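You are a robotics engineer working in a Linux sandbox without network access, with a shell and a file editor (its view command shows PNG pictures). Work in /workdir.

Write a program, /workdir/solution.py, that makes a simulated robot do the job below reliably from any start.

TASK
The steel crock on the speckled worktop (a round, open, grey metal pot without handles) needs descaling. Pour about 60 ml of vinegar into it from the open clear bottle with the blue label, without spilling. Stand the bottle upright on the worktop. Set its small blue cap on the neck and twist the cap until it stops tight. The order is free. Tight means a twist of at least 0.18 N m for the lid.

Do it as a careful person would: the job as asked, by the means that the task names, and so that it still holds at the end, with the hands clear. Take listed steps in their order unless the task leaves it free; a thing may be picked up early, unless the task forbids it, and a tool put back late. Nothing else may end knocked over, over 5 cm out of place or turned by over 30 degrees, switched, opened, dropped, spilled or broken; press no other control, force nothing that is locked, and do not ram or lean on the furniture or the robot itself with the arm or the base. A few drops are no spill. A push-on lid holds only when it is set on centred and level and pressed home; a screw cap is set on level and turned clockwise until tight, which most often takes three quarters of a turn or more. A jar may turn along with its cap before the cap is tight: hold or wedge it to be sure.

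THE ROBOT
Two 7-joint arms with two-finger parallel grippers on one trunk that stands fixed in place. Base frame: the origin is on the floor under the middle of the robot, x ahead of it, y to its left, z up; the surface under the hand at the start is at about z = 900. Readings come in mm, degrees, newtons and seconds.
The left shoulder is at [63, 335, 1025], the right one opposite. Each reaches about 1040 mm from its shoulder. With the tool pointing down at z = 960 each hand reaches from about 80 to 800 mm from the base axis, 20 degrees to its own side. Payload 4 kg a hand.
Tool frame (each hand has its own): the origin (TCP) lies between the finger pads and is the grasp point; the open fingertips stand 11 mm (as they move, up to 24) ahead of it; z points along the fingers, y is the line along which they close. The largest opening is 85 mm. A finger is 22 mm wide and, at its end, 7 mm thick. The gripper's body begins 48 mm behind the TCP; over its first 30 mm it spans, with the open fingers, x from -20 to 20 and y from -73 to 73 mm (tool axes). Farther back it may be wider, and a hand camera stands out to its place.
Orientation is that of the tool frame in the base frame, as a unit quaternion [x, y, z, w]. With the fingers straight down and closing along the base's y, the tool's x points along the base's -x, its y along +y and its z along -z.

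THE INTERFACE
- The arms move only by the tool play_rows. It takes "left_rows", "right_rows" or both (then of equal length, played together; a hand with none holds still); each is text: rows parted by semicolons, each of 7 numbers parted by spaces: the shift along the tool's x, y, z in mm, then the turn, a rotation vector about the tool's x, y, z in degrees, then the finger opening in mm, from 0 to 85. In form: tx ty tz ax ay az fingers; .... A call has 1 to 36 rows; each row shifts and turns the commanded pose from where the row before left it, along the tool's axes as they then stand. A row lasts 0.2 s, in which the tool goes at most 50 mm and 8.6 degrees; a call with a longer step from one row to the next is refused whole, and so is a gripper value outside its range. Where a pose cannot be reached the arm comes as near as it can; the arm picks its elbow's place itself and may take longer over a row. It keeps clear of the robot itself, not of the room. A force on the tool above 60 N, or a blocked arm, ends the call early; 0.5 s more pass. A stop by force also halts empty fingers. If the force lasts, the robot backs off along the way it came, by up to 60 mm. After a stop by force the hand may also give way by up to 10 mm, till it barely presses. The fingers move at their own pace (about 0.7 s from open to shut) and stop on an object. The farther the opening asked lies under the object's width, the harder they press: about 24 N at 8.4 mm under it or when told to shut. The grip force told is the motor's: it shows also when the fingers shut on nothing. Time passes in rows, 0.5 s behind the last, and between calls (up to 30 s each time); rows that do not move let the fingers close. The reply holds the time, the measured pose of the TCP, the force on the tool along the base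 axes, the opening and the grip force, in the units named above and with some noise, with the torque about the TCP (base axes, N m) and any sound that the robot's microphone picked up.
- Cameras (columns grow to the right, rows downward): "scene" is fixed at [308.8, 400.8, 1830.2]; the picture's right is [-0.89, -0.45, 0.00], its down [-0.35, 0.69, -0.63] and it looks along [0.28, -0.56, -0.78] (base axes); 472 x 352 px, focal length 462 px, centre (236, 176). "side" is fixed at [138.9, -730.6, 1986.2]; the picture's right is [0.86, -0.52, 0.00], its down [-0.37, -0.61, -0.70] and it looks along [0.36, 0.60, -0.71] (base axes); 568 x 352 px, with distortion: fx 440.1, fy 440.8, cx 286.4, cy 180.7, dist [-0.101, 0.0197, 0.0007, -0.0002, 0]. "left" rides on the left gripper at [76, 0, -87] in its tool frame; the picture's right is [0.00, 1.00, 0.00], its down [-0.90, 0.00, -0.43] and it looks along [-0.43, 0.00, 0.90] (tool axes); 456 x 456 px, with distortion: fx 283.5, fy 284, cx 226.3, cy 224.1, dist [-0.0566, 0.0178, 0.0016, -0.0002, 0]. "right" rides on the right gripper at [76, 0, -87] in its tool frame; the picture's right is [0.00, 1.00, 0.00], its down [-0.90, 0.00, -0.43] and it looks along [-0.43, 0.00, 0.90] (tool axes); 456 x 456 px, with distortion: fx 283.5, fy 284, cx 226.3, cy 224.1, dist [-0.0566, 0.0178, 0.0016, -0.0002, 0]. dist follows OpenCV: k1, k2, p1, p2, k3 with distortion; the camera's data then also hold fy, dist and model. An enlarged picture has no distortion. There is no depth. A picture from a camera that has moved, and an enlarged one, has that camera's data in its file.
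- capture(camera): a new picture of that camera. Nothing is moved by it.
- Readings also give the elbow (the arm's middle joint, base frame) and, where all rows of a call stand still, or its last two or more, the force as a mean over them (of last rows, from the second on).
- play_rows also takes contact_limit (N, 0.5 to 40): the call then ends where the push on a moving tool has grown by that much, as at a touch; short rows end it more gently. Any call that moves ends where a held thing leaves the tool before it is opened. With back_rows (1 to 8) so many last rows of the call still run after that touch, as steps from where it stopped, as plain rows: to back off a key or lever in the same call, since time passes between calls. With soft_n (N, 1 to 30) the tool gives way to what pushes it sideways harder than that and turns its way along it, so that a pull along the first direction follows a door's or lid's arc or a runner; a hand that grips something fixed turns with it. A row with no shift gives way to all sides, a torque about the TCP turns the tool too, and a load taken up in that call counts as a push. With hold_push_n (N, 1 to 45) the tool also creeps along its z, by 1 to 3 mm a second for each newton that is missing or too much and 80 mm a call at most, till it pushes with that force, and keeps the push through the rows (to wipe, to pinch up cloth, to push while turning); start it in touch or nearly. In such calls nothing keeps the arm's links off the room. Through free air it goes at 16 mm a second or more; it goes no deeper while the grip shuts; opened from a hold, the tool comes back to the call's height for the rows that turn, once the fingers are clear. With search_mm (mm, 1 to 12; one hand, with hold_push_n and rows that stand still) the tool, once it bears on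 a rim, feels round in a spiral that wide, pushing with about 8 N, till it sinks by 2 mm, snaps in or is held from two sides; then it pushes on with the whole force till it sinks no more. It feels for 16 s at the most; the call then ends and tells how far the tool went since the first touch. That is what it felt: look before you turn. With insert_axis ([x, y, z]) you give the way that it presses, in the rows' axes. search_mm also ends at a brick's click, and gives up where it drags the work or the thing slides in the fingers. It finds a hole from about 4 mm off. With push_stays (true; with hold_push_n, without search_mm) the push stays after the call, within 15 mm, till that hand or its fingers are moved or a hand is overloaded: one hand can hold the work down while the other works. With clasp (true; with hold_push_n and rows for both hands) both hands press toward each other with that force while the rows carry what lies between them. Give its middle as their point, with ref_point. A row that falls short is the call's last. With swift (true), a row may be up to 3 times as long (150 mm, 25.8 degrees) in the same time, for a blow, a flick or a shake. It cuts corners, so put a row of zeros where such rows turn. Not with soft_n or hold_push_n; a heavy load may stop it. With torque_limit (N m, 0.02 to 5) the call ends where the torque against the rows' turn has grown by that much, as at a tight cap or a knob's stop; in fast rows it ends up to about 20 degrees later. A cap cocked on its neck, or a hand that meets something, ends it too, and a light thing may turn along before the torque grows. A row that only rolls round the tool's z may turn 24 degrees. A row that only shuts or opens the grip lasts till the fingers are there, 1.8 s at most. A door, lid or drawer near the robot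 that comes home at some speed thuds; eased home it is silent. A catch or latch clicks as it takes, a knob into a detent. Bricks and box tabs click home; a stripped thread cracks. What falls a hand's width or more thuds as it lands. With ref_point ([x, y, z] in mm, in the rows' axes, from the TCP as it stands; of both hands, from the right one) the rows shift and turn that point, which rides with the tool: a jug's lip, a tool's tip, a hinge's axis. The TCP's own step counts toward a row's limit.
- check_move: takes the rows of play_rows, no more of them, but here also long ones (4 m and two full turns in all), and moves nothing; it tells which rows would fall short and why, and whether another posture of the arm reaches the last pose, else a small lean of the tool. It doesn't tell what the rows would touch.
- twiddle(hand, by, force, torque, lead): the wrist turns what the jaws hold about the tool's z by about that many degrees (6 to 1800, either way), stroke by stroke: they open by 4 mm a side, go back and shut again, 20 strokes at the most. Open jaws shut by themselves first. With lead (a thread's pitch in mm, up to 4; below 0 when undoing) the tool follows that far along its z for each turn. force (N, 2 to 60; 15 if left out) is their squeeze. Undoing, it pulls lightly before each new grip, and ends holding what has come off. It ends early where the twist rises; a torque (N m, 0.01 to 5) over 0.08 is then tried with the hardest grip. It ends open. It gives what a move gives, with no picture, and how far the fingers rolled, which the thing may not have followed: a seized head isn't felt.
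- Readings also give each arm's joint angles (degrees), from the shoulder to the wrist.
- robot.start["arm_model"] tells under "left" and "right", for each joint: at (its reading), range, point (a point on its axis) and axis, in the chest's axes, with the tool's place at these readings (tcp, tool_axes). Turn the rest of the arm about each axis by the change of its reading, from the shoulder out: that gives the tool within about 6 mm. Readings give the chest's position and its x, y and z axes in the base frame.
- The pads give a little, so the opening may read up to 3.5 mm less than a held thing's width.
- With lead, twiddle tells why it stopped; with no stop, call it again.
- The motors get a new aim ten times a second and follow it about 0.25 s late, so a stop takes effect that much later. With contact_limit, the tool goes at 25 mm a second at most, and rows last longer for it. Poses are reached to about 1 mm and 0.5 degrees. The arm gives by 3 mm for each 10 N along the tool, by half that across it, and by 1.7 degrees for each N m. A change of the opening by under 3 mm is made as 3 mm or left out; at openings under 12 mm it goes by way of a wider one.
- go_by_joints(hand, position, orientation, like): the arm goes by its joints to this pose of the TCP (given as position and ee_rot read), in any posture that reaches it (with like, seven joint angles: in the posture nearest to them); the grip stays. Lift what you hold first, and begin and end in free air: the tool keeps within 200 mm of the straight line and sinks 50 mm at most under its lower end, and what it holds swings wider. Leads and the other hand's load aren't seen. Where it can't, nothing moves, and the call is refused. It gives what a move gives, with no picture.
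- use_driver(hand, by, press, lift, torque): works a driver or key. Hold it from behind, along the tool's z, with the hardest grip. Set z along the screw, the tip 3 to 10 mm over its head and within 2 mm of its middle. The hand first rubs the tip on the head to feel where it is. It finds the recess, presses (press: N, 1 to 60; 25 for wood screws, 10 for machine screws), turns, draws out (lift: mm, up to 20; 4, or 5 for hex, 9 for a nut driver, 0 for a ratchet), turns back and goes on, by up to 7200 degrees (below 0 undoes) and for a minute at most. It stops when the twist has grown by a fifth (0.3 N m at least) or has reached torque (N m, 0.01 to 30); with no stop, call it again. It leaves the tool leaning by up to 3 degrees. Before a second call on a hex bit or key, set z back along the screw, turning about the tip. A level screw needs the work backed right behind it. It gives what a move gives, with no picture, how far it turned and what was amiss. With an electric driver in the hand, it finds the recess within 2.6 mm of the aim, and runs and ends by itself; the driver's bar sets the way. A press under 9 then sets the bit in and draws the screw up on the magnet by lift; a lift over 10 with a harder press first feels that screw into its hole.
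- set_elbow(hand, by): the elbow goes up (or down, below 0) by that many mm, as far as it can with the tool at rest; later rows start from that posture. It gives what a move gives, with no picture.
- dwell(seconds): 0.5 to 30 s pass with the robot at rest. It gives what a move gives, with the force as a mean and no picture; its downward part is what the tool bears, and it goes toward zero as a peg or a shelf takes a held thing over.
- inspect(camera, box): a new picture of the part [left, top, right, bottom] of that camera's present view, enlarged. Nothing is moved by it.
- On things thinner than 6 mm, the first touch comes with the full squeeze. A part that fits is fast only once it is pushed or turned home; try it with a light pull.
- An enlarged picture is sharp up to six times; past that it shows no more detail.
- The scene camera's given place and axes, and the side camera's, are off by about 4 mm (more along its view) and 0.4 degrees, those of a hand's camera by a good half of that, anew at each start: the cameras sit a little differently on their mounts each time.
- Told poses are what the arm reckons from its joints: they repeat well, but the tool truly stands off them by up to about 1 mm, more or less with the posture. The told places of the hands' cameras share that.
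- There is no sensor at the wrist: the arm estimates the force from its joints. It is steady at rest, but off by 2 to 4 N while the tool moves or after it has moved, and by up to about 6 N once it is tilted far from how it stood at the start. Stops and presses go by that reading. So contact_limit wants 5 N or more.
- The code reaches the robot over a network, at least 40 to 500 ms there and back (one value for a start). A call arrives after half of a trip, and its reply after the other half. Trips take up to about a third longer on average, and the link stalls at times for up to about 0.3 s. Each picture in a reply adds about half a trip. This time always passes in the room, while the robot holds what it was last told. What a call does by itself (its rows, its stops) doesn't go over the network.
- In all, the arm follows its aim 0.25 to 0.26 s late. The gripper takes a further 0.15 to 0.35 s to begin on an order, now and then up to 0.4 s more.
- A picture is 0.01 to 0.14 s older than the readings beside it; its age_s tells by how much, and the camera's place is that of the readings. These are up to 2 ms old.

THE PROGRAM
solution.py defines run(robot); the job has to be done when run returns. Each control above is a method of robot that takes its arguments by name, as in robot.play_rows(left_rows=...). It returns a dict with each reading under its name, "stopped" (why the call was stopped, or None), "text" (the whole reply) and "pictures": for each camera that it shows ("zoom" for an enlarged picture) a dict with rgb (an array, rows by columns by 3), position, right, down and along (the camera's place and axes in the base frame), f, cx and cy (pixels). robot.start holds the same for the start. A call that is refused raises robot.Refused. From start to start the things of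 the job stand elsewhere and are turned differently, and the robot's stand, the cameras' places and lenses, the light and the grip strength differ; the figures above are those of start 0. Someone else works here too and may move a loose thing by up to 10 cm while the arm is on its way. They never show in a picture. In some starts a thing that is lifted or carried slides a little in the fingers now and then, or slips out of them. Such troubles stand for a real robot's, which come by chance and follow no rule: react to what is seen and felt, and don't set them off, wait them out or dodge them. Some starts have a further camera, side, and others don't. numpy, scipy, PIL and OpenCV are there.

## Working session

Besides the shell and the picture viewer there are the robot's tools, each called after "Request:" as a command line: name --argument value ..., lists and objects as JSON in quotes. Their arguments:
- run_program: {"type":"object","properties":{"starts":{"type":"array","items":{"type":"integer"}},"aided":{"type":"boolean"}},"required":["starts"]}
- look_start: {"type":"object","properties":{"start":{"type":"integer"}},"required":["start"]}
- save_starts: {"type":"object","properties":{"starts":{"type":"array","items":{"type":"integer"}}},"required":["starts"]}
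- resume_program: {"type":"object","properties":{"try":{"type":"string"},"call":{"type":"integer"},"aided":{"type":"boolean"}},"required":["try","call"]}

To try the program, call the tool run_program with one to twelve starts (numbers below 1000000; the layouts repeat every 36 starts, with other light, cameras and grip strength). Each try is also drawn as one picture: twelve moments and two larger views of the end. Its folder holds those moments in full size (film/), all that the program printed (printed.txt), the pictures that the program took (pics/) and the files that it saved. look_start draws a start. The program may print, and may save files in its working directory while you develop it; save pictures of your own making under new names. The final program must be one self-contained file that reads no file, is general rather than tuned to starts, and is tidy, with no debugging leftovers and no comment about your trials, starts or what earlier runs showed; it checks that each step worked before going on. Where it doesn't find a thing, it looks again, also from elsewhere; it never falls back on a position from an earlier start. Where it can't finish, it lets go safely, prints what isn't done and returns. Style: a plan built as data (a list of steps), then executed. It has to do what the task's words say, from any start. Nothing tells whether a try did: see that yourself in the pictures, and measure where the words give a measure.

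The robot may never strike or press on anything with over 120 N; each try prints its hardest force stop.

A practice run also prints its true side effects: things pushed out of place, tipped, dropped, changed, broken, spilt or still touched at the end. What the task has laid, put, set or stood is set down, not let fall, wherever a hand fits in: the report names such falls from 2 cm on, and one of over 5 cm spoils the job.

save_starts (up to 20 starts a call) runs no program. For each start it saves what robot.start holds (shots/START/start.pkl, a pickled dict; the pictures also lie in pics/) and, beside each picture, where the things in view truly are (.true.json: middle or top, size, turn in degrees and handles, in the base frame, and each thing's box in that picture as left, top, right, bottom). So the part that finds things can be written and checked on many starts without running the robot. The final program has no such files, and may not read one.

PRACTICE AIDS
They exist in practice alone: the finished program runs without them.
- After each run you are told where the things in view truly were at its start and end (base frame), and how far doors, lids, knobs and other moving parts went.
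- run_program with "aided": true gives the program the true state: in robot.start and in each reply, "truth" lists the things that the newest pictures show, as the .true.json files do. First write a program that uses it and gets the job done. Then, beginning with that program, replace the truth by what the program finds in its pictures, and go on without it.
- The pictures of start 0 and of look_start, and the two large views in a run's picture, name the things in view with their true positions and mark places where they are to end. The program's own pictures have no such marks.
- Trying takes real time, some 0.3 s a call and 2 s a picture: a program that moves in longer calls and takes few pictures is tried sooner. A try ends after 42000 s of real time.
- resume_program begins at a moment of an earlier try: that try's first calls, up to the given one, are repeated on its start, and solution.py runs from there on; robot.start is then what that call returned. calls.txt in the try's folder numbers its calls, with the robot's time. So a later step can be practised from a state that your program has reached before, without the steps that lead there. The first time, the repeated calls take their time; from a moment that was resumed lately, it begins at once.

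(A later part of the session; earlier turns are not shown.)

```bash
cd /workdir && cat src/steps.py
```

```text
# ---------------------------------------------------------------- what is known of the room

Looks = namedtuple("Looks", "height radius sure again")


class Scene:
    """Where the things stand, and the ways to look for them."""

    # A close-up's middle and radius; the score that finds a thing, and the one that confirms it.
    LOOKS = {"bottle": Looks(115, 110, 0.55, 0.45), "crock": Looks(115, 130, 0.55, 0.4), "cap": Looks(9, 55, 0.6, 0.4)}
    # Which camera, how far to its own side, and the x and y that it looks at.
    SURVEY = [("right", 520, 430, -520), ("left", 60, 430, 60), ("right", 330, 430, -330),
              ("left", 170, 720, 170), ("right", 170, 720, -170)]

    def __init__(self, rig):
        self.rig, self.worktop = rig, None
        self.place, self.missing = {}, set(SIZE)
        self.cap_top, self.cap_views = UP, None

    def room(self, hand, without=(), avoid=None, floor=TOP):
        """What this hand has to keep clear of; `avoid` are balls that stand for the other arm."""
        front, sink, clutter = (self.worktop.front, self.worktop.sink, self.worktop.clutter) if self.worktop else (270, 150, [])
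        things = [(*foot[:2], SIZE[name][0] + 8 * (name == "crock"), SIZE[name][1])
                  for name, foot in self.place.items() if name not in without]
        return Room(front, sink, things + clutter, avoid or self.rig.balls(OTHER[hand]), floor)

    def balls(self, *names):
        """Balls that cover these things."""
        cover = {"bottle": {15: 34, 45: 34, 75: 34, 110: 32, 140: 26, 170: 22}, "crock": {15: 70, 60: 70, 110: 70}, "cap": {8: 24}}
        return [(self.place[name] + np.outer(list(cover[name]), UP), np.array(list(cover[name].values())))
                for name in names if name in self.place]

    def candidates(self, hand, name, picture):
        """Where a thing may be: where it last was, then wherever the whole picture suggests."""
        if name not in self.missing:
            yield self.place[name]
        picture = (picture or self.rig.capture(hand)).hiding(self.balls("bottle") if name == "cap" else [])
        yield from (foot for foot, score in guesses(picture, name, (600, -100), (330, 600), 2) if score > 0.2)

    def sight(self, hand, name, picture=None):
        """Whether this hand's camera shows the thing from where it is; its place is kept."""
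        looks, confirmed = self.LOOKS[name], False
        for guess in self.candidates(hand, name, picture):
            middle, (centres, radii) = guess + UP * looks.height, self.rig.balls(OTHER[hand])
            close_up = self.rig.close_up(hand, middle, looks.radius)
            nearer = (centres - middle) @ (close_up.position - middle) > 0
            close_up = close_up.hiding([(centres[nearer], radii[nearer])])
            for foot, score in guesses(close_up, name, guess, (24, 24), 1):
                if name == "cap" and self.cap_views is not None:
                    foot, score = self.judge_cap(close_up, foot)
                if score > looks.sure:
                    self.place[name] = foot
                    self.missing.discard(name)
                    return True
                confirmed |= name not in self.missing and score > looks.again and apart(foot, self.place[name]) < 20
        return confirmed

    def lose_cap(self):
        """From here on the cap has to be looked for anew, and it may lie any way up."""
        self.missing.add("cap")
        self.cap_views = []

    def judge_cap(self, picture, guess):
        """The place and score of a cap that may have fallen over; all views of it tell where its top points."""
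        feet, scores, closed = fallen_cap(picture, guess)
        if scores.max() <= self.LOOKS["cap"].sure:
            return guess, scores.max()
        self.cap_views = [view for view in self.cap_views if apart(view[0], guess) < 20]
        self.cap_views.append((guess, np.array([scores, closed]) / np.linalg.norm(picture.position - guess)))
        all_scores, all_closed = sum(view[1] for view in self.cap_views)
        best = np.argmax(all_scores)
        self.cap_top = CAP_AXES[best] * np.copysign(1, all_closed[best])
        return feet[best], scores.max()

    def swing(self, hand, q):
        return self.rig.swing(hand, q, self.room(hand, floor=TOP + BOTTLE_H))

    def look_from(self, hand, sides, target, avoid=None, in_the_way=None):
        """Point this hand's camera at a target, from about one of these distances to its own side."""
        rig, room = self.rig, self.room(hand, avoid=avoid, floor=TOP + BOTTLE_H)
        others = [name for name, foot in self.place.items() if apart(foot, target) > 20]
        centres, radii = zip(in_the_way or rig.balls(OTHER[hand]), *self.balls(*others))
        view = plan_view(rig.arm[hand], rig.joints(hand), sides, target, room, (np.vstack(centres), np.hstack(radii)))
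        return view is not None and self.swing(hand, view["posture"])

    def survey(self):
        """Look over the whole worktop for the things, its edges and whatever else stands on it."""
        pictures = []
        for hand, *view in [(hand,) for hand in SIDE] + self.SURVEY:
            if not view or self.look_from(hand, view[:1], at_height(view[1:], TOP)):
                pictures.append(self.rig.capture(hand))
                for name in SIZE:
                    if name in self.missing:
                        self.sight(hand, name, pictures[-1])
        return pictures

    def search(self, name, hands, avoid=None):
        """Look for a thing from other places until it shows."""
        for side in 330, 520, 130:
            for hand in hands:
                targets = [self.place[name]] if name in self.place else []
                if len(hands) > 1 or not targets:
                    targets += [(720, SIDE[hand] * side / 2), (450, SIDE[hand] * side * 0.8)]
                for target in targets:
                    target = at_height(target, TOP + SIZE[name][1])
                    if self.look_from(hand, [side], target, avoid) and self.sight(hand, name):
                        return True
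        self.missing.add(name)
        return False

    def spots(self, thing, also=()):
        """Bare places on the worktop, well inside its edges, that this thing could be put on."""
        spots = at_height([(self.worktop.front + x, y) for x in range(65, 300, 40) for y in range(-480, 300, 50)], TOP)
        spots = np.vstack([spots, *also])
        bare = self.worktop.room_at(spots[:, :2]) > 50
        for name, foot in self.place.items():
            bare &= name == thing or apart(spots, foot) > SIZE[name][0] + 70
        return spots[bare]


# ---------------------------------------------------------------- the job

class Job:
    """The steps of the job, and the state that they share."""

    def __init__(self, robot):
        self.rig = Rig(robot)
        self.scene = Scene(self.rig)
        self.holder, self.helper = SIDE
        self.mishaps = Counter()
        self.way_out = {hand: [] for hand in SIDE}
        self.grip = self.label = self.stood_at = None
        self.levels, self.surface, self.poured = [], None, False
        self.pour_route = self.stand_route = None
        self.cap_route = self.cap_held = None

    # -- both hands

    def withdraw(self, hand):
        """Open the hand and take it back the way that it came."""
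        way, self.way_out[hand] = self.way_out[hand], []
        if way:
            self.rig.fingers(hand, OPEN if hand == self.holder else CAP_OPEN)
            self.rig.slide(hand, *way, shift=18)

    def free_hands(self):
        """Put down what the hands hold and take them clear."""
        if self.has_cap():
            self.put_cap_back()
        self.cap_held = None
        self.withdraw(self.helper)
        if self.grip and self.rig.holds(self.holder, BOTTLE_R):
            self.put_bottle_down()
        self.grip = None
        self.withdraw(self.holder)

    def find_things(self):
        scene = self.scene
        if not scene.worktop:
            pictures = scene.survey()
            scene.worktop = Worktop([picture.hiding(scene.balls(*SIZE)) for picture in pictures])
        for name in SIZE:
            if name in scene.missing and not scene.search(name, SIDE) and (name != "cap" or self.poured):
                raise Failed(f"the {name} is not to be seen")

    def swept(self, hand, route):
        """Balls that cover an arm now and along a route."""
        centres, radii = self.rig.arm[hand].balls(np.vstack([route["trace"], self.rig.joints(hand)]), OPEN)
        return centres.reshape(-1, 3), np.tile(radii, len(centres)) + 30

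    def choose_hand(self, plan):
        """The hand with the best route by this plan, if the other one makes way; and that route."""
        options = []
        for hand in SIDE:
            route = plan(hand, (self.rig.arm[OTHER[hand]].point[:2], np.full(2, 70.0)))
            if route:
                options.append((route["worth"] - 0.3 * self.mishaps[hand], hand, route))
        if not options:
            raise Failed("neither hand has a free way")
        return max(options, key=lambda option: option[0])[1:]

    # -- the bottle

    def held(self):
        """The holder's routes, beginning where it is now."""
        return Routes(self.rig.arm[self.holder], self.rig.joints(self.holder))

    def watch_crock(self, route):
        """Put the helper off the holder's route, where the tilted bottle will hide the least of the crock."""
        posture = route.get("ready", route["trace"][-1])
        centres, radii = self.rig.arm[self.holder].balls(posture, 2 * BOTTLE_R, Grip().balls())
        rim = self.scene.place["crock"] + UP * CROCK_H
        return self.scene.look_from(self.helper, [530, 330, 130], rim, self.swept(self.holder, route), (centres[0], radii))

    def plan_bottle(self, hand, avoid):
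        """This hand's route to take the bottle and pour."""
        scene = self.scene
        room, free = scene.room(hand, avoid=avoid), scene.room(hand, ["bottle"], avoid)
        routes = plan_grasp(self.rig.arm[hand], scene.place["bottle"], room, free).best(40)
        return (routes if self.poured else plan_pour(routes, Grip(), scene.place["crock"], free)).winner()

    def look_at_bottle(self, planned):
        if not self.scene.sight(self.holder, "bottle"):
            self.scene.missing.add("bottle")
            raise Failed("the bottle is not where it was")
        if apart(self.scene.place["bottle"], planned) > 20:
            raise Failed("the bottle stands elsewhere now")

    def close_on_bottle(self, yaw):
        """From before the standing bottle: look again, slide round it and shut the fingers."""
        rig, hand, planned = self.rig, self.holder, self.scene.place["bottle"]
        far, near, *_ = Grip().approach(planned, yaw)
        self.way_out[hand] = [far]
        rig.move(hand, near)
        self.look_at_bottle(planned)
        far, near, before, round_it = Grip().approach(self.scene.place["bottle"], yaw)
        self.way_out[hand] = [before, near, far]
        rig.move(hand, before, round_it, shift=15)
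        rig.fingers(hand, SHUT)
        if not rig.holds(hand, BOTTLE_R):
            raise Failed("the fingers did not shut on the bottle")

    def check_grip(self):
        """Follow a slide of the upright bottle by its label, and note what shows of its level."""
        p, axes = self.rig.pose(self.holder)
        foot = p + axes @ Grip().point(0.0)
        picture = self.rig.close_up(self.holder, foot + UP * 90, 43)
        (shift, score), before = label_shift(picture, foot), self.grip.height
        if score > 0.1:
            self.label = shift if self.label is None else self.label
            self.grip = Grip(GRIP_HEIGHT + self.label - shift)
        if abs(self.grip.height - before) > 4 and not -8 < self.grip.height - GRIP_HEIGHT < 15:
            raise Failed("the bottle slid in the fingers")
        self.levels.append(level_scores(picture, p + axes @ self.grip.point(0.0)))

    def carry(self, *goals, shift=15, turn=4, **options):
        """Move the held bottle, keeping track of it even if it is lost on the way; gives why it was stopped."""
        try:
            stopped = (self.rig.slide if options else self.rig.move)(self.holder, *goals, shift=shift, turn=turn, **options)
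        finally:
            p, axes = self.rig.pose(self.holder)
            self.scene.place["bottle"] = at_height(p, TOP)
            way = Grip().approach(p, bearing(axes[:, 2]))[-2::-1]
            self.way_out[self.holder] = [(at_height(point, max(point[2], p[2])), level) for point, level in way]
        if not self.rig.holds(self.holder, BOTTLE_R):
            raise Failed("the bottle slipped out of the fingers")
        return stopped

    def carry_over(self, spot, yaw, lift, look=lambda: None):
        """Carry the upright bottle to over a spot in short legs, each of which ends if the bottle touches."""
        touches = 0
        for _ in range(12):
            look()
            self.check_grip()
            p, axes = self.rig.pose(self.holder)
            if apart(p, spot) < 6 and abs(bearing(axes[:, 2]) - yaw) < 8:
                return
            if touches > 1:
                break
            start, end = self.grip.carry(p, axes, spot, yaw, lift)
            goal = between(*start, *end, 1 / steps_for(*start, *end, 150, 180))
            touches = touches + 1 if self.carry(start, goal, contact_limit=7) else 0
        raise Failed("something holds the bottle back")

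    def take_bottle(self):
        rig, scene = self.rig, self.scene
        self.holder, route = self.choose_hand(self.plan_bottle)
        self.helper, planned = OTHER[self.holder], scene.place["bottle"]
        rig.fingers(self.holder, OPEN)
        if not (self.watch_crock(route) and scene.swing(self.holder, route["posture"])):
            self.mishaps[self.holder] += 1
            raise Failed("there is no free way to the bottle")
        self.look_at_bottle(planned)
        self.close_on_bottle(route["grasp_yaw"])
        self.grip, self.label, self.stood_at = Grip(), None, scene.place["bottle"]
        self.check_grip()
        self.carry(self.grip.upright(self.stood_at, route["grasp_yaw"], LOW_LIFT), shift=8)
        self.check_grip()

    def check_crock(self):
        scene, route = self.scene, self.pour_route
        if not (scene.sight(self.helper, "crock") or scene.search("crock", [self.helper], self.swept(self.holder, route))):
            raise Failed("the crock is not to be seen")
        if apart(scene.place["crock"], route["crock"]) > 20:
            raise Failed("the crock stands elsewhere now", "carry the bottle to the crock")

    def carry_to_crock(self):
        """Bring the bottle upright beside the crock, looking at the crock on the way."""
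        if self.poured:
            return
        crock, room = self.scene.place["crock"], self.scene.room(self.holder, ["bottle"])
        route = plan_pour(self.held(), self.grip, crock, room).winner()
        if not route:
< truncated lines 296-342 >
...       if not rig.slide(hand, self.grip.upright(spot, yaw, -25), shift=2, contact_limit=6):
                raise Failed("nothing bears the bottle")
            heights.append(rig.pose(hand)[0][2])
            if heights[-1] < TOP + self.grip.height + 3:
                break
        if heights[-1] > TOP + GRIP_HEIGHT + 70:
            self.scene.worktop.clutter.append((*spot[:2], CROCK_R, CROCK_H))
            raise Failed("something is under the bottle")
        self.grip = None
        far, near, before, _ = Grip().approach(spot, yaw)
        self.way_out[hand] = [before, near, far]
        rig.fingers(hand, OPEN)

    def put_bottle_down(self):
        """Stand the bottle on the nearest bare place."""
        here = self.scene.place["bottle"]
        spots = np.vstack([self.scene.spots("bottle", [here]), self.stood_at])
        spots[:, 2] = apart(spots, here) / 150
        route = plan_set_down(self.held(), self.grip, spots, self.scene.room(self.holder, ["bottle"])).winner()
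        yaw = bearing(self.rig.pose(self.holder)[1][:, 2])
        self.set_down(route or {"spot": here if self.scene.worktop.room_at([here[:2]]) > 30 else self.stood_at,
                                "yaw": yaw, "lift": LOW_LIFT})

    def plan_cap(self, bottle, holding):
        """The helper's route with the cap, while the holder, in this posture, steadies the bottle."""
        centres, radii = self.rig.arm[self.holder].balls(holding, 2 * BOTTLE_R)
        room = self.scene.room(self.helper, ["bottle", "cap"], (centres[0], radii))
        room.cylinders.append((*bottle[:2], BOTTLE_R, BOTTLE_H))
        routes = plan_fetch(self.rig.arm[self.helper], self.scene.place["cap"], room, ALL_ROUND, [90, 78, 102, 66, 114])
        wrist = len(Arm.LINKS) + 2
        room = self.scene.room(self.helper, ["bottle", "cap"], (centres[0, :wrist], radii[:wrist]))
        return plan_twist(routes, bottle, room).winner()

    def choose_place(self):
        """Find a place for the bottle where the helper can reach both the cap and the neck."""
        scene = self.scene
        scene.sight(self.helper, "cap")
        spots = np.vstack([scene.spots("bottle"), self.stood_at])
        reach = apart(spots, self.rig.arm[self.helper].point[0])
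        spots[:, 2] = np.maximum(reach - 540, 0) / 300 + apart(spots, scene.place["bottle"]) / 1200
        routes = plan_set_down(self.held(), self.grip, spots, scene.room(self.holder, ["bottle"]))
        options = []
        while len(routes) and len(options) < (5 if any(worth > 1.6 for worth, _ in options) else 14):
            route = routes.winner()
            with_cap = self.plan_cap(route["spot"], route["holding"]) if "cap" in scene.place else route
            options.append((route["worth"] + (with_cap["worth"] if with_cap else -3), route))
            routes.keep(apart(routes["spot"], route["spot"]) + np.abs(routes["yaw"] - route["yaw"]) > 60)
        if not options:
            self.mishaps[self.holder] += 1
            raise Failed("there is no free way to a place for the bottle")
        self.stand_route = max(options, key=lambda option: option[0])[1]

    def stand_bottle(self):
        self.set_down(self.stand_route)

    def steady_bottle(self):
        yaw = bearing(self.rig.pose(self.holder)[1][:, 2])
        self.rig.move(self.holder, self.way_out[self.holder][0], shift=15)
        self.close_on_bottle(yaw)

    # -- the cap

    def cap_at(self, guess):
        """Where the helper's camera shows the cap, near a guess and at its height."""
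        return fit(self.rig.close_up(self.helper, guess + UP * 9, 36), "cap", guess, (8, 8, 0), 2)[0]

    def cap_in_hand(self):
        """Where the held cap is by the way that it was taken, and how far off that it shows."""
        p, axes = self.rig.pose(self.helper)
        foot = p + axes @ self.cap_held
        return foot, self.cap_at(foot) - foot

    def has_cap(self):
        return self.cap_held is not None and self.rig.holds(self.helper, CAP_R)

    def check_cap(self):
        if not self.rig.holds(self.helper, CAP_R):
            raise Failed("the cap is not in the fingers")

    def pinch_cap(self, route):
        """Come down over the cap along the route, look at it, shut the fingers on it and lift it a little."""
        rig, scene, hand = self.rig, self.scene, self.helper
        self.cap_route, planned, top = route, scene.place["cap"], scene.cap_top
        rig.fingers(hand, CAP_OPEN)
        if not scene.swing(hand, route["posture"]):
            raise Failed("there is no free way to the cap")
        p, axes = pinching(planned, route["yaw"], route["pitch"])
        self.way_out[hand] = [(p + UP * CAP_HOVER, axes), (route["above"], axes)]
        rig.move(hand, self.way_out[hand][0], shift=20)
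        if not scene.sight(hand, "cap"):
            scene.missing.add("cap")
            raise Failed("the cap is not where it was")
        cap = scene.place["cap"]
        if apart(cap, planned) > 20 or scene.cap_top @ top < 0.97:
            raise Failed("the cap lies otherwise now")
        p, axes = pinching(cap, route["yaw"], route["pitch"])
        rig.move(hand, (p + UP * 28, axes), shift=10)
        rig.slide(hand, (p, axes), shift=4, contact_limit=8)
        rig.fingers(hand, SHUT)
        scene.lose_cap()
        self.check_cap()
        p, axes = rig.pose(hand)
        self.cap_held = axes.T @ (self.cap_at(cap) - p)
        rig.move(hand, self.way_out[hand][0], shift=8)
        self.way_out[hand] = self.way_out[hand][1:]
        self.check_cap()

    def plan_cap_turn(self, hand, avoid):
        """This hand's route to give a fallen cap a quarter turn, or else to lay it down handier for one."""
        scene, arm = self.scene, self.rig.arm[hand]
        cap, top, room = scene.place["cap"], scene.cap_top, scene.room(hand, ["cap"], avoid)
        yaws = ALL_ROUND if abs(top[2]) > 0.5 else bearing(top) + np.array([0, 180])
        spots = np.vstack([scene.spots("cap"), cap])
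        spots[:, 2] = np.abs(apart(spots, arm.point[0]) - 500) / 800 + apart(spots, cap) / 2000
        spots = spots[np.argsort(spots[:, 2])[:6]]
        for pitches, tips in ([33, 123], [-90, 90]), ([90, 66, 114], [0]):
            route = plan_righting(plan_fetch(arm, cap, room, yaws, pitches), top, tips, spots, room).winner()
            if route:
                return route
        return None

    def turn_cap_over(self):
        """Take the cap across its sides and lay it down with its top nearer to up."""
        rig, scene = self.rig, self.scene
        hand, route = self.choose_hand(self.plan_cap_turn)
        self.helper, self.holder = hand, OTHER[hand]
        if not scene.look_from(self.holder, [530, 330], scene.place["cap"], self.swept(hand, route)):
            self.mishaps[hand] += 1
            raise Failed("the other arm is in the way")
        self.pinch_cap(route)
        p, axes = laying(route["spot"], route["yaw"] + route["swivel"], route["pitch"] + route["tip"])
        self.way_out[hand] = [(route["above"], axes)]
        rig.move(hand, (p + UP * CAP_HOVER, axes), (p + UP * 12, axes), shift=12)
        rig.slide(hand, (p - UP * 12, axes), shift=1.5, contact_limit=6)
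        self.way_out[hand].insert(0, (p + UP * CAP_HOVER, axes))
        scene.place["cap"], self.cap_held = at_height(route["spot"], TOP), None
        self.withdraw(hand)

    def right_cap(self):
        """Look at a cap that has been let fall with both cameras, and turn it until its top is up."""
        scene = self.scene
        for _ in range(5):
            if scene.cap_views is None:
                return
            for hand in self.holder, self.helper:
                if scene.look_from(hand, [330, 130, 530], scene.place["cap"]):
                    scene.sight(hand, "cap")
            if "cap" in scene.missing:
                raise Failed("the cap is not to be seen")
            if scene.cap_top[2] > 0.5:
                return
            self.turn_cap_over()
        raise Failed("the cap stays the wrong way up")

    def take_cap(self):
        scene, hand = self.scene, self.helper
        if self.has_cap():
            return
        self.cap_held = None
        self.withdraw(hand)
        if "cap" in scene.missing and not (scene.sight(hand, "cap") or scene.search("cap", [hand])):
            raise Failed("the cap is not to be seen", "free the hands")
        if scene.cap_top[2] < 0.5:
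            raise Failed("the cap has fallen over", "free the hands")
        route = self.plan_cap(scene.place["bottle"], self.rig.joints(self.holder))
        if not route:
            self.mishaps[self.holder] += 1
            raise Failed("there is no free way with the cap", "free the hands")
        self.pinch_cap(route)
        self.rig.move(hand, *self.way_out[hand], shift=15)
        self.check_cap()

    def put_cap_back(self):
        rig, hand, route = self.rig, self.helper, self.cap_route
        p, axes = pinching(self.scene.place["cap"], route["yaw"], route["pitch"])
        rig.slide(hand, *self.way_out[hand], (route["above"], axes), (p + UP * 20, axes), shift=15)
        rig.slide(hand, (p - UP * 3, axes), shift=2, contact_limit=6)
        self.way_out[hand] = [(p + UP * CAP_HOVER, axes), (route["above"], axes)]

    def seat_cap(self):
        """Line the cap up with the ring on the neck, and let it feel its way down onto the thread."""
        rig, hand, route, bottle = self.rig, self.helper, self.cap_route, self.scene.place["bottle"]
        over, axes = over_ring(bottle, route["neck_yaw"], route["pitch"])
        p, now = rig.pose(hand)
        self.way_out[hand] = [(over, axes)]
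        rig.move(hand, (at_height(p, over[2]), now), (over, axes), shift=15)
        self.check_cap()
        # A cap that seems shifted may have slid sideways or upward, so each try believes another share.
        tries, off = self.mishaps["seat"], self.cap_in_hand()[1]
        neck, score = fit(rig.close_up(hand, bottle + UP * RING_HIGH, 45), "bottle", bottle, (16, 16, 0), 2)
        aim = (neck if score > 0.3 else bottle) - off * (0.5, 0.0, 1.0)[tries % 3] + heading(120.0 * tries) * 3 * (tries > 2)
        rig.move(hand, *[(at_height(aim, TOP + CAP_ON_RIM + gap) - axes @ self.cap_held, axes) for gap in (22, 10)], shift=8)
        rig.play(hand, [rig.pose(hand)] * 2, hold_push_n=6, search_mm=4, insert_axis=(axes.T @ -UP).tolist())
        sunk = -rig.now.get(f"the {hand} tool went since the first touch", [0, 0, 0])[2]
        self.check_cap()
        foot, off = self.cap_in_hand()
        gap = abs(foot[2] - TOP - CAP_SEATED)
        if not (8 < sunk < 16 and gap < 9 or gap < 4 and np.linalg.norm(off) < 2.5):
            self.mishaps["seat"] += 1
            raise Failed("the cap did not sink onto the neck")
        self.cap_held, self.scene.place["cap"] = None, bottle

    def cap_on_neck(self, hand, score):
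        """Where the cap shows on the neck, and how well."""
        foot = self.scene.place["bottle"] + UP * CAP_SEATED
        return fit(self.rig.close_up(hand, foot + UP * 5, 45), "cap", foot, (14, 14, 0), 2, score)

    def find_cap_axis(self):
        """Look at the cap from both ends of a stroke, so that the camera's own error drops out."""
        rig, hand, yaw = self.rig, self.helper, self.cap_route["neck_yaw"]
        rig.fingers(hand, CAP_OPEN)
        p, axes = rig.pose(hand)
        rig.move(hand, (at_height(p, TOP + CAP_SEATED + 40), axes), shift=8)
        seen = []
        for turn in 0, STROKE:
            rig.move(hand, pinching(self.scene.place["bottle"] + UP * (CAP_SEATED + 15), yaw + turn), turn=8)
            seen.append(self.cap_on_neck(hand, capped_score)[0])
        return (seen[0] + seen[1]) / 2 + np.cross(UP, seen[1] - seen[0]) / (2 * np.tan(np.radians(STROKE / 2)))

    def stroke(self, foot, by, pace, torque):
        """Grip the cap anew and turn it clockwise; gives the angle, and whether the twist ended it."""
        rig, hand, yaw = self.rig, self.helper, self.cap_route["neck_yaw"] + STROKE
        rig.fingers(hand, CAP_LOOSE)
        rig.move(hand, pinching(foot, yaw), shift=8, turn=8)
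        rig.fingers(hand, SHUT)
        if not rig.holds(hand, CAP_R):
            raise Failed("the cap is not on the neck", "take the cap")
        p, axes = rig.pose(hand)
        poses = [(p, tool_axes(yaw - angle, 90.0)) for angle in np.arange(pace, by + 1, pace)]
        stopped = rig.play(hand, poses, hold_push_n=4, torque_limit=torque)
        return turn_between(axes, rig.pose(hand)[1])[2], "torque" in (stopped or "")

    def tighten_cap(self):
        """Turn until the twist stops the wrist, and stops it again at once with a fresh grip."""
        foot, turned, was_stopped = self.find_cap_axis(), 0.0, False
        for _ in range(9):
            angle, stopped = self.stroke(foot, STROKE, 8, 0.35)
            turned += angle
            if stopped and was_stopped and angle < 30:
                break
            was_stopped = stopped
        else:
            raise Failed("the cap turns without getting tight")
        self.stroke(foot, 12, 1.5, 0.5)

    def let_go(self):
        self.withdraw(self.helper)
        self.withdraw(self.holder)
        if self.cap_on_neck(self.holder, cap_score)[1] < 0.35:
            raise Failed("the capped bottle does not show where it stood")


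Step = namedtuple("Step", "name do tries back")

PLAN = [
    Step("free the hands", Job.free_hands, 4, "free the hands"),
    Step("find the things", Job.find_things, 2, "find the things"),
    Step("turn the cap the right way up", Job.right_cap, 5, "free the hands"),
    Step("take the bottle", Job.take_bottle, 8, "free the hands"),
    Step("carry the bottle to the crock", Job.carry_to_crock, 6, "free the hands"),
    Step("choose a place for the bottle", Job.choose_place, 3, "free the hands"),
    Step("pour 60 ml into the crock", Job.pour, 5, "free the hands"),
    Step("stand the bottle on the worktop", Job.stand_bottle, 5, "free the hands"),
    Step("steady the bottle", Job.steady_bottle, 3, "free the hands"),
    Step("take the cap", Job.take_cap, 8, "take the cap"),
    Step("set the cap on the neck", Job.seat_cap, 6, "take the cap"),
    Step("twist the cap tight", Job.tighten_cap, 3, "twist the cap tight"),
    Step("let go", Job.let_go, 1, "let go"),
]


def run(robot):
    job, names, failures = Job(robot), [step.name for step in PLAN], Counter()
    index = reached = 0
    while index < len(PLAN):
        step = PLAN[index]
        try:
            step.do(job)
            index += 1
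            reached = max(reached, index)
        except Failed as failure:
            print(f"{step.name}: {failure}")
            failures[step.name] += 1
            if failures[step.name] >= step.tries:
                break
            index = names.index(failure.back or step.back)
    else:
        print("Done.")
        return
    try:
        job.free_hands()
    except Failed as failure:
        print(f"letting go: {failure}")
    print("Not done:", "; ".join(names[reached:]))
```

```bash
cd /workdir && sed -n 290,346p src/steps.py; cat src/rig.py src/plan.py
```

```text
        """Bring the bottle upright beside the crock, looking at the crock on the way."""
        if self.poured:
            return
        crock, room = self.scene.place["crock"], self.scene.room(self.holder, ["bottle"])
        route = plan_pour(self.held(), self.grip, crock, room).winner()
        if not route:
            raise Failed("there is no free way to pour with this grip")
        self.pour_route = {**route, "crock": crock}
        self.carry_over(self.grip.beside(crock, route["yaw"], route["side"]), route["yaw"], route["lift"], self.check_crock)

    def tip(self, full_tilt, last_tilt):
        """Tilt the bottle over the crock, slowly from where it begins to run, and bring it upright again."""
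        yaw, side = self.pour_route["yaw"], self.pour_route["side"]
        first, last = self.grip.roll_for(full_tilt - 6), min(self.grip.roll_for(last_tilt), FULL_ROLL)

        def rolled(start, end):
            return [self.grip.pouring(self.scene.place["crock"], yaw, side, roll) for roll in np.linspace(start, end, 4)]

        lift = HIGH_LIFT
        try:
            self.carry(rolled(READY_ROLL, first)[0])
            self.check_crock()
            lift = LOW_LIFT
            self.carry(*rolled(READY_ROLL, first)[1:], turn=2.5)
            self.carry(*rolled(first, last)[1:], turn=0.6)
            for _ in range(2):
                self.rig.call("dwell", seconds=3.5)
            self.carry(*rolled(last, READY_ROLL)[1:])
        finally:
            self.carry(self.grip.upright(self.grip.beside(self.pour_route["crock"], yaw, side), yaw, lift))

    def pour(self):
        """Tilt the bottle as far as leaves 60 ml less in it, and see that its level has gone down."""
        if self.poured:
            return
        level, clear = self.surface = self.surface or find_surface(np.mean(self.levels, 0))
        full = np.interp(level, *ML_BY_LEVEL)
        for further in 0, 2:
            self.tip(np.interp(full, *TILT_BY_ML), np.interp(full - WANTED_ML, *TILT_BY_ML) + further)
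            self.poured = True
            self.check_grip()
            if self.levels[-1][np.abs(LEVELS - level) < 5].max() < 0.5 * clear:
                return
            self.poured = False
        raise Failed("the level in the bottle has not gone down")

    def set_down(self, route):
        """Carry the bottle to the route's spot, lower it until the worktop bears it, and let go."""
        rig, hand, spot, yaw = self.rig, self.holder, at_height(route["spot"], TOP), route["yaw"]
        self.carry_over(spot, yaw, route["lift"])
        heights = [rig.pose(hand)[0][2]]
        while len(heights) < 3 or heights[-2] - heights[-1] > 3:
            if not rig.slide(hand, self.grip.upright(spot, yaw, -25), shift=2, contact_limit=6):
                raise Failed("nothing bears the bottle")
            heights.append(rig.pose(hand)[0][2])
            if heights[-1] < TOP + self.grip.height + 3:
                break


# ---------------------------------------------------------------- the robot

class Rig:
    """The robot's controls, in terms of poses in the base frame."""

    def __init__(self, robot):
        self.robot, self.now = robot, robot.start
        self.arm = {hand: Arm(robot.start, hand) for hand in SIDE}
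        self.opening = {hand: OPEN for hand in SIDE}
        self.first = {hand: (Picture(robot.start["pictures"][hand]), self.pose(hand)) for hand in SIDE}

    def call(self, name, **arguments):
        try:
            reply = getattr(self.robot, name)(**arguments)
        except self.robot.Refused as refusal:
            raise Failed(f"{name} was refused: {refusal}") from refusal
        if "left_position" in reply:
            self.now = reply
        return reply

    def pose(self, hand):
        return np.array(self.now[hand + "_position"]), Rotation.from_quat(self.now[hand + "_ee_rot"]).as_matrix()

    def joints(self, hand):
        return np.array(self.now[hand + "_joint angles"])

    def width(self, hand):
        return self.now[hand + "_width"]

    def balls(self, hand):
        """Balls that cover an arm, and the bottle if it holds that."""
        load = Grip().balls() if self.holds(hand, BOTTLE_R) else None
        centres, radii = self.arm[hand].balls(self.joints(hand), self.width(hand), load)
        return centres[0], radii

    def is_at(self, hand, p, axes, within=5.0):
        """Whether the hand stands within so many mm, and half as many degrees, of a pose."""
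        now, now_axes = self.pose(hand)
        return max(np.linalg.norm(now - p), 2 * np.linalg.norm(turn_between(now_axes, axes))) < within

    def play(self, hand, poses, **options):
        """One row to each pose; gives the reason for a stop, or None."""
        for first in range(0, len(poses), ROWS_A_CALL):
            rows, (last, last_axes) = [], self.pose(hand)
            for p, axes in poses[first:first + ROWS_A_CALL]:
                row = [*(last_axes.T @ (p - last)), *turn_between(last_axes, axes), self.opening[hand]]
                rows.append(" ".join(f"{value:.3f}" for value in row))
                last, last_axes = p, axes
            stopped = self.call("play_rows", **{hand + "_rows": ";".join(rows)}, **options)["stopped"]
            if stopped:
                return stopped
        return None

    def slide(self, hand, *goals, shift=25.0, turn=6.0, **options):
        """Straight lines through the goals, at most `shift` mm and `turn` degrees a row."""
        poses, last = [], self.pose(hand)
        for goal in goals:
            count = steps_for(*last, *goal, shift, turn)
            poses += [between(*last, *goal, (i + 1) / count) for i in range(count)]
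            last = goal
        return self.play(hand, poses, **options)

    def move(self, hand, *goals, **pace):
        """Like slide, but the hand has to arrive."""
        stopped = self.slide(hand, *goals, **pace)
        if not stopped and not self.is_at(hand, *goals[-1], within=2):
            stopped = self.slide(hand, goals[-1], **pace)
        if stopped or not self.is_at(hand, *goals[-1]):
            raise Failed(stopped or f"the {hand} hand fell short")

    def fingers(self, hand, opening):
        self.opening[hand] = opening
        self.play(hand, [self.pose(hand)])

    def holds(self, hand, radius):
        """Whether the fingers are shut on something round of this radius."""
        return self.opening[hand] == SHUT and -3.5 < self.width(hand) - 2 * radius < 3.5

    def hop(self, hand, q):
        p, axes = (value[0] for value in self.arm[hand].forward(q)[:2])
        orientation = Rotation.from_matrix(axes).as_quat().tolist()
        try:
            self.call("go_by_joints", hand=hand, position=p.tolist(), orientation=orientation, like=q.tolist())
        except Failed:
            return False
        return self.is_at(hand, p, axes)

    def swing(self, hand, q, room):
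        """Take the empty hand to a posture along a free way in the joints."""
        for attempt in range(3):
            hops = joint_path(self.arm[hand], self.joints(hand), q, room, self.width(hand), attempt)
            if hops and all(self.hop(hand, hop) for hop in hops):
                return True
        return False

    def capture(self, hand):
        return Picture(self.call("capture", camera=hand)["pictures"][hand], [self.balls(h) for h in SIDE])

    def close_up(self, hand, target, radius):
        """An enlarged picture of what lies within `radius` of a point."""
        (view, (first, first_axes)), (p, axes) = self.first[hand], self.pose(hand)
        target = first + first_axes @ axes.T @ (target - p)
        half = np.clip(radius * view.focal[0] / max((target - view.position) @ view.axes[2], 1), 36, 200)
        middle = np.clip(view.project(target), half, view.size - half)
        box = [round(v) for v in (*(middle - half), *(middle + half))]
        return Picture(self.call("inspect", camera=hand, box=box)["pictures"]["zoom"])


# ---------------------------------------------------------------- planning

def share_hidden(eyes, points, centres, radii):
    """For each eye, the share of the points that lie behind one of the balls."""
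    to_points, to_balls = points - eyes[:, None], centres - eyes[:, None]
    along = unit(to_points) @ to_balls.transpose(0, 2, 1)
    nearest = np.clip(along, 0, np.linalg.norm(to_points, axis=-1, keepdims=True))
    return ((to_balls ** 2).sum(-1)[:, None] + nearest * (nearest - 2 * along) < radii ** 2).any(-1).mean(-1)


def plan_view(arm, q, sides, target, room, in_the_way):
    """The handiest posture with the camera so far to its own side, and the target not behind the balls."""
    eyes = np.array([(x, np.sign(arm.point[0, 1]) * (side + off), z, abs(off) / 400 + abs(x - 325) / 600)
                     for side in sides for off in (-70, 0, 70) for x in (250, 325, 400, 475) for z in (1320, 1390)])
    eyes[:, 3] += 1.5 * share_hidden(eyes[:, :3], target + heading(np.arange(0, 360, 15)) * CROCK_R, *in_the_way)
    routes = Routes(arm, np.vstack([q, arm.seeds(14)])).fork(eye=eyes, roll=[0, 180])
    routes.jump(*looking(routes["eye"][:, :3], target, routes["roll"]), room)
    routes.cost += routes["eye"][:, 3] + np.abs(routes.q - q).sum(1) / 900
    return routes.winner()


def plan_grasp(arm, bottle, room, room_without_bottle):
    """Routes that come down before the bottle, slide round it and lift it."""
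    routes = Routes(arm, arm.seeds(40)).fork(grasp_yaw=np.arange(-135, 136, 15))
    routes.jump(*Grip().approach(bottle, routes["grasp_yaw"])[0], room)
    routes.go(Grip().approach(bottle, routes["grasp_yaw"])[1:-1], room)
    return routes.go([Grip().upright(bottle, routes["grasp_yaw"], lift) for lift in (0, LOW_LIFT)], room_without_bottle)


def plan_carry(routes, grip, goal, room):
    """Grow routes that carry the bottle over goal(routes), low down where the way is free."""
    routes.fork(lift=[LOW_LIFT, HIGH_LIFT])
    routes.keep(np.abs(routes["yaw"] - bearing(routes.axes[..., 2])) < 110)
    routes.cost += (routes["lift"] - LOW_LIFT) / 250
    way = grip.carry(routes.p, routes.axes, goal(routes), routes["yaw"], routes["lift"])
    return routes.go(way, room, 2 * BOTTLE_R, grip.balls())


def plan_pour(routes, grip, crock, room):
    """Grow routes that carry the bottle beside the crock, pour and come upright again."""
    def beside(routes):
        return grip.beside(crock, routes["yaw"], routes["side"])

    plan_carry(routes.fork(yaw=np.arange(-120, 121, 15), side=[-1, 1]), grip, beside, room)
    routes.cost += 0.4 * (beside(routes)[:, 1] > room.sink - BOTTLE_R)
    routes.go([grip.pouring(crock, routes["yaw"], routes["side"], READY_ROLL)], room, 2 * BOTTLE_R, grip.balls())
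    routes.notes["ready"] = routes.q
    way = [grip.pouring(crock, routes["yaw"], routes["side"], roll) for roll in (FULL_ROLL, READY_ROLL)]
    return routes.go(way + [grip.upright(beside(routes), routes["yaw"], LOW_LIFT)], room, 2 * BOTTLE_R, grip.balls())


def plan_set_down(routes, grip, spots, room):
    """Grow routes that stand the bottle on one of the spots (x, y, cost) and draw back from it."""
    routes.fork(spot=spots, yaw=np.arange(-135, 136, 15))
    routes.cost += routes["spot"][:, 2]
    plan_carry(routes, grip, lambda routes: routes["spot"], room)
    routes.go([grip.upright(routes["spot"], routes["yaw"])], room)
    routes.notes["holding"] = routes.q
    return routes.go(Grip().approach(routes["spot"], routes["yaw"])[-2::-1], room)


def plan_fetch(arm, cap, room, yaws, pitches):
    """Routes that come down on the cap and lift it, with the hand upright if it can be."""
    routes = Routes(arm, arm.seeds(12)).fork(yaw=yaws, pitch=pitches, veer=[-45, 0, 45])
    routes.cost += np.abs(routes["veer"]) / 500
    routes.notes["above"] = at_height(cap, TOP + 215) + heading(bearing(arm.point[0] - cap) + routes["veer"]) * 140
    routes.jump(routes["above"], tool_axes(routes["yaw"], routes["pitch"]), room, CAP_OPEN)
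    p, axes = pinching(cap, routes["yaw"], routes["pitch"])
    return routes.go([(p + UP * lift, axes) for lift in (CAP_HOVER, 8, CAP_HOVER)], room, CAP_OPEN)


def plan_righting(routes, top, tips, spots, room):
    """Grow routes that lay a fallen cap on a spot with its top more upward, or at least toward the arm."""
    def new_top():
        axes = tool_axes(routes["yaw"] + routes["swivel"], routes["pitch"] + routes["tip"])
        return np.einsum("nij,nj->ni", axes, top @ routes.axes)

    routes.fork(tip=tips, swivel=[0])
    routes.keep((np.abs(routes["pitch"] + routes["tip"] - 78) < 46) & (new_top()[:, 2] > top[2] - 0.5))
    routes.best(50).fork(spot=spots, swivel=np.arange(-150, 151, 30))
    toward_arm = heading(bearing(routes.arm.point[0] - routes["spot"]))
    routes.cost += routes["spot"][:, 2] - (new_top() * (2 * UP + 0.4 * toward_arm)).sum(1)
    p, axes = laying(routes["spot"], routes["yaw"] + routes["swivel"], routes["pitch"] + routes["tip"])
    way = [p + UP * CAP_HOVER, p + UP * 5, p + UP * CAP_HOVER, routes["above"]]
    return routes.go([(point, axes) for point in way], room, CAP_OPEN)


def plan_twist(routes, bottle, room):
    """Grow routes that set the cap on the neck, with room for the wrist to roll through a stroke."""
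    routes.cost += np.abs(routes["pitch"] - 90) / 80
    routes.best(60).go([(routes["above"], routes.axes)], room, CAP_OPEN).fork(swivel=np.arange(-120, 121, 30))
    yaw, pitch = routes["yaw"] + routes["swivel"], routes["pitch"]
    routes.notes["neck_yaw"] = yaw
    p, axes = over_ring(bottle, yaw, pitch)
    neck = at_height(bottle, TOP + CAP_SEATED)
    way = [(at_height(routes.p, p[:, 2]), routes.axes), (p, axes), pinching(neck, yaw, pitch)]
    way += [pinching(neck + UP * 15, yaw + turn) for turn in (0, STROKE)]
    return routes.go(way, room, CAP_OPEN)
```

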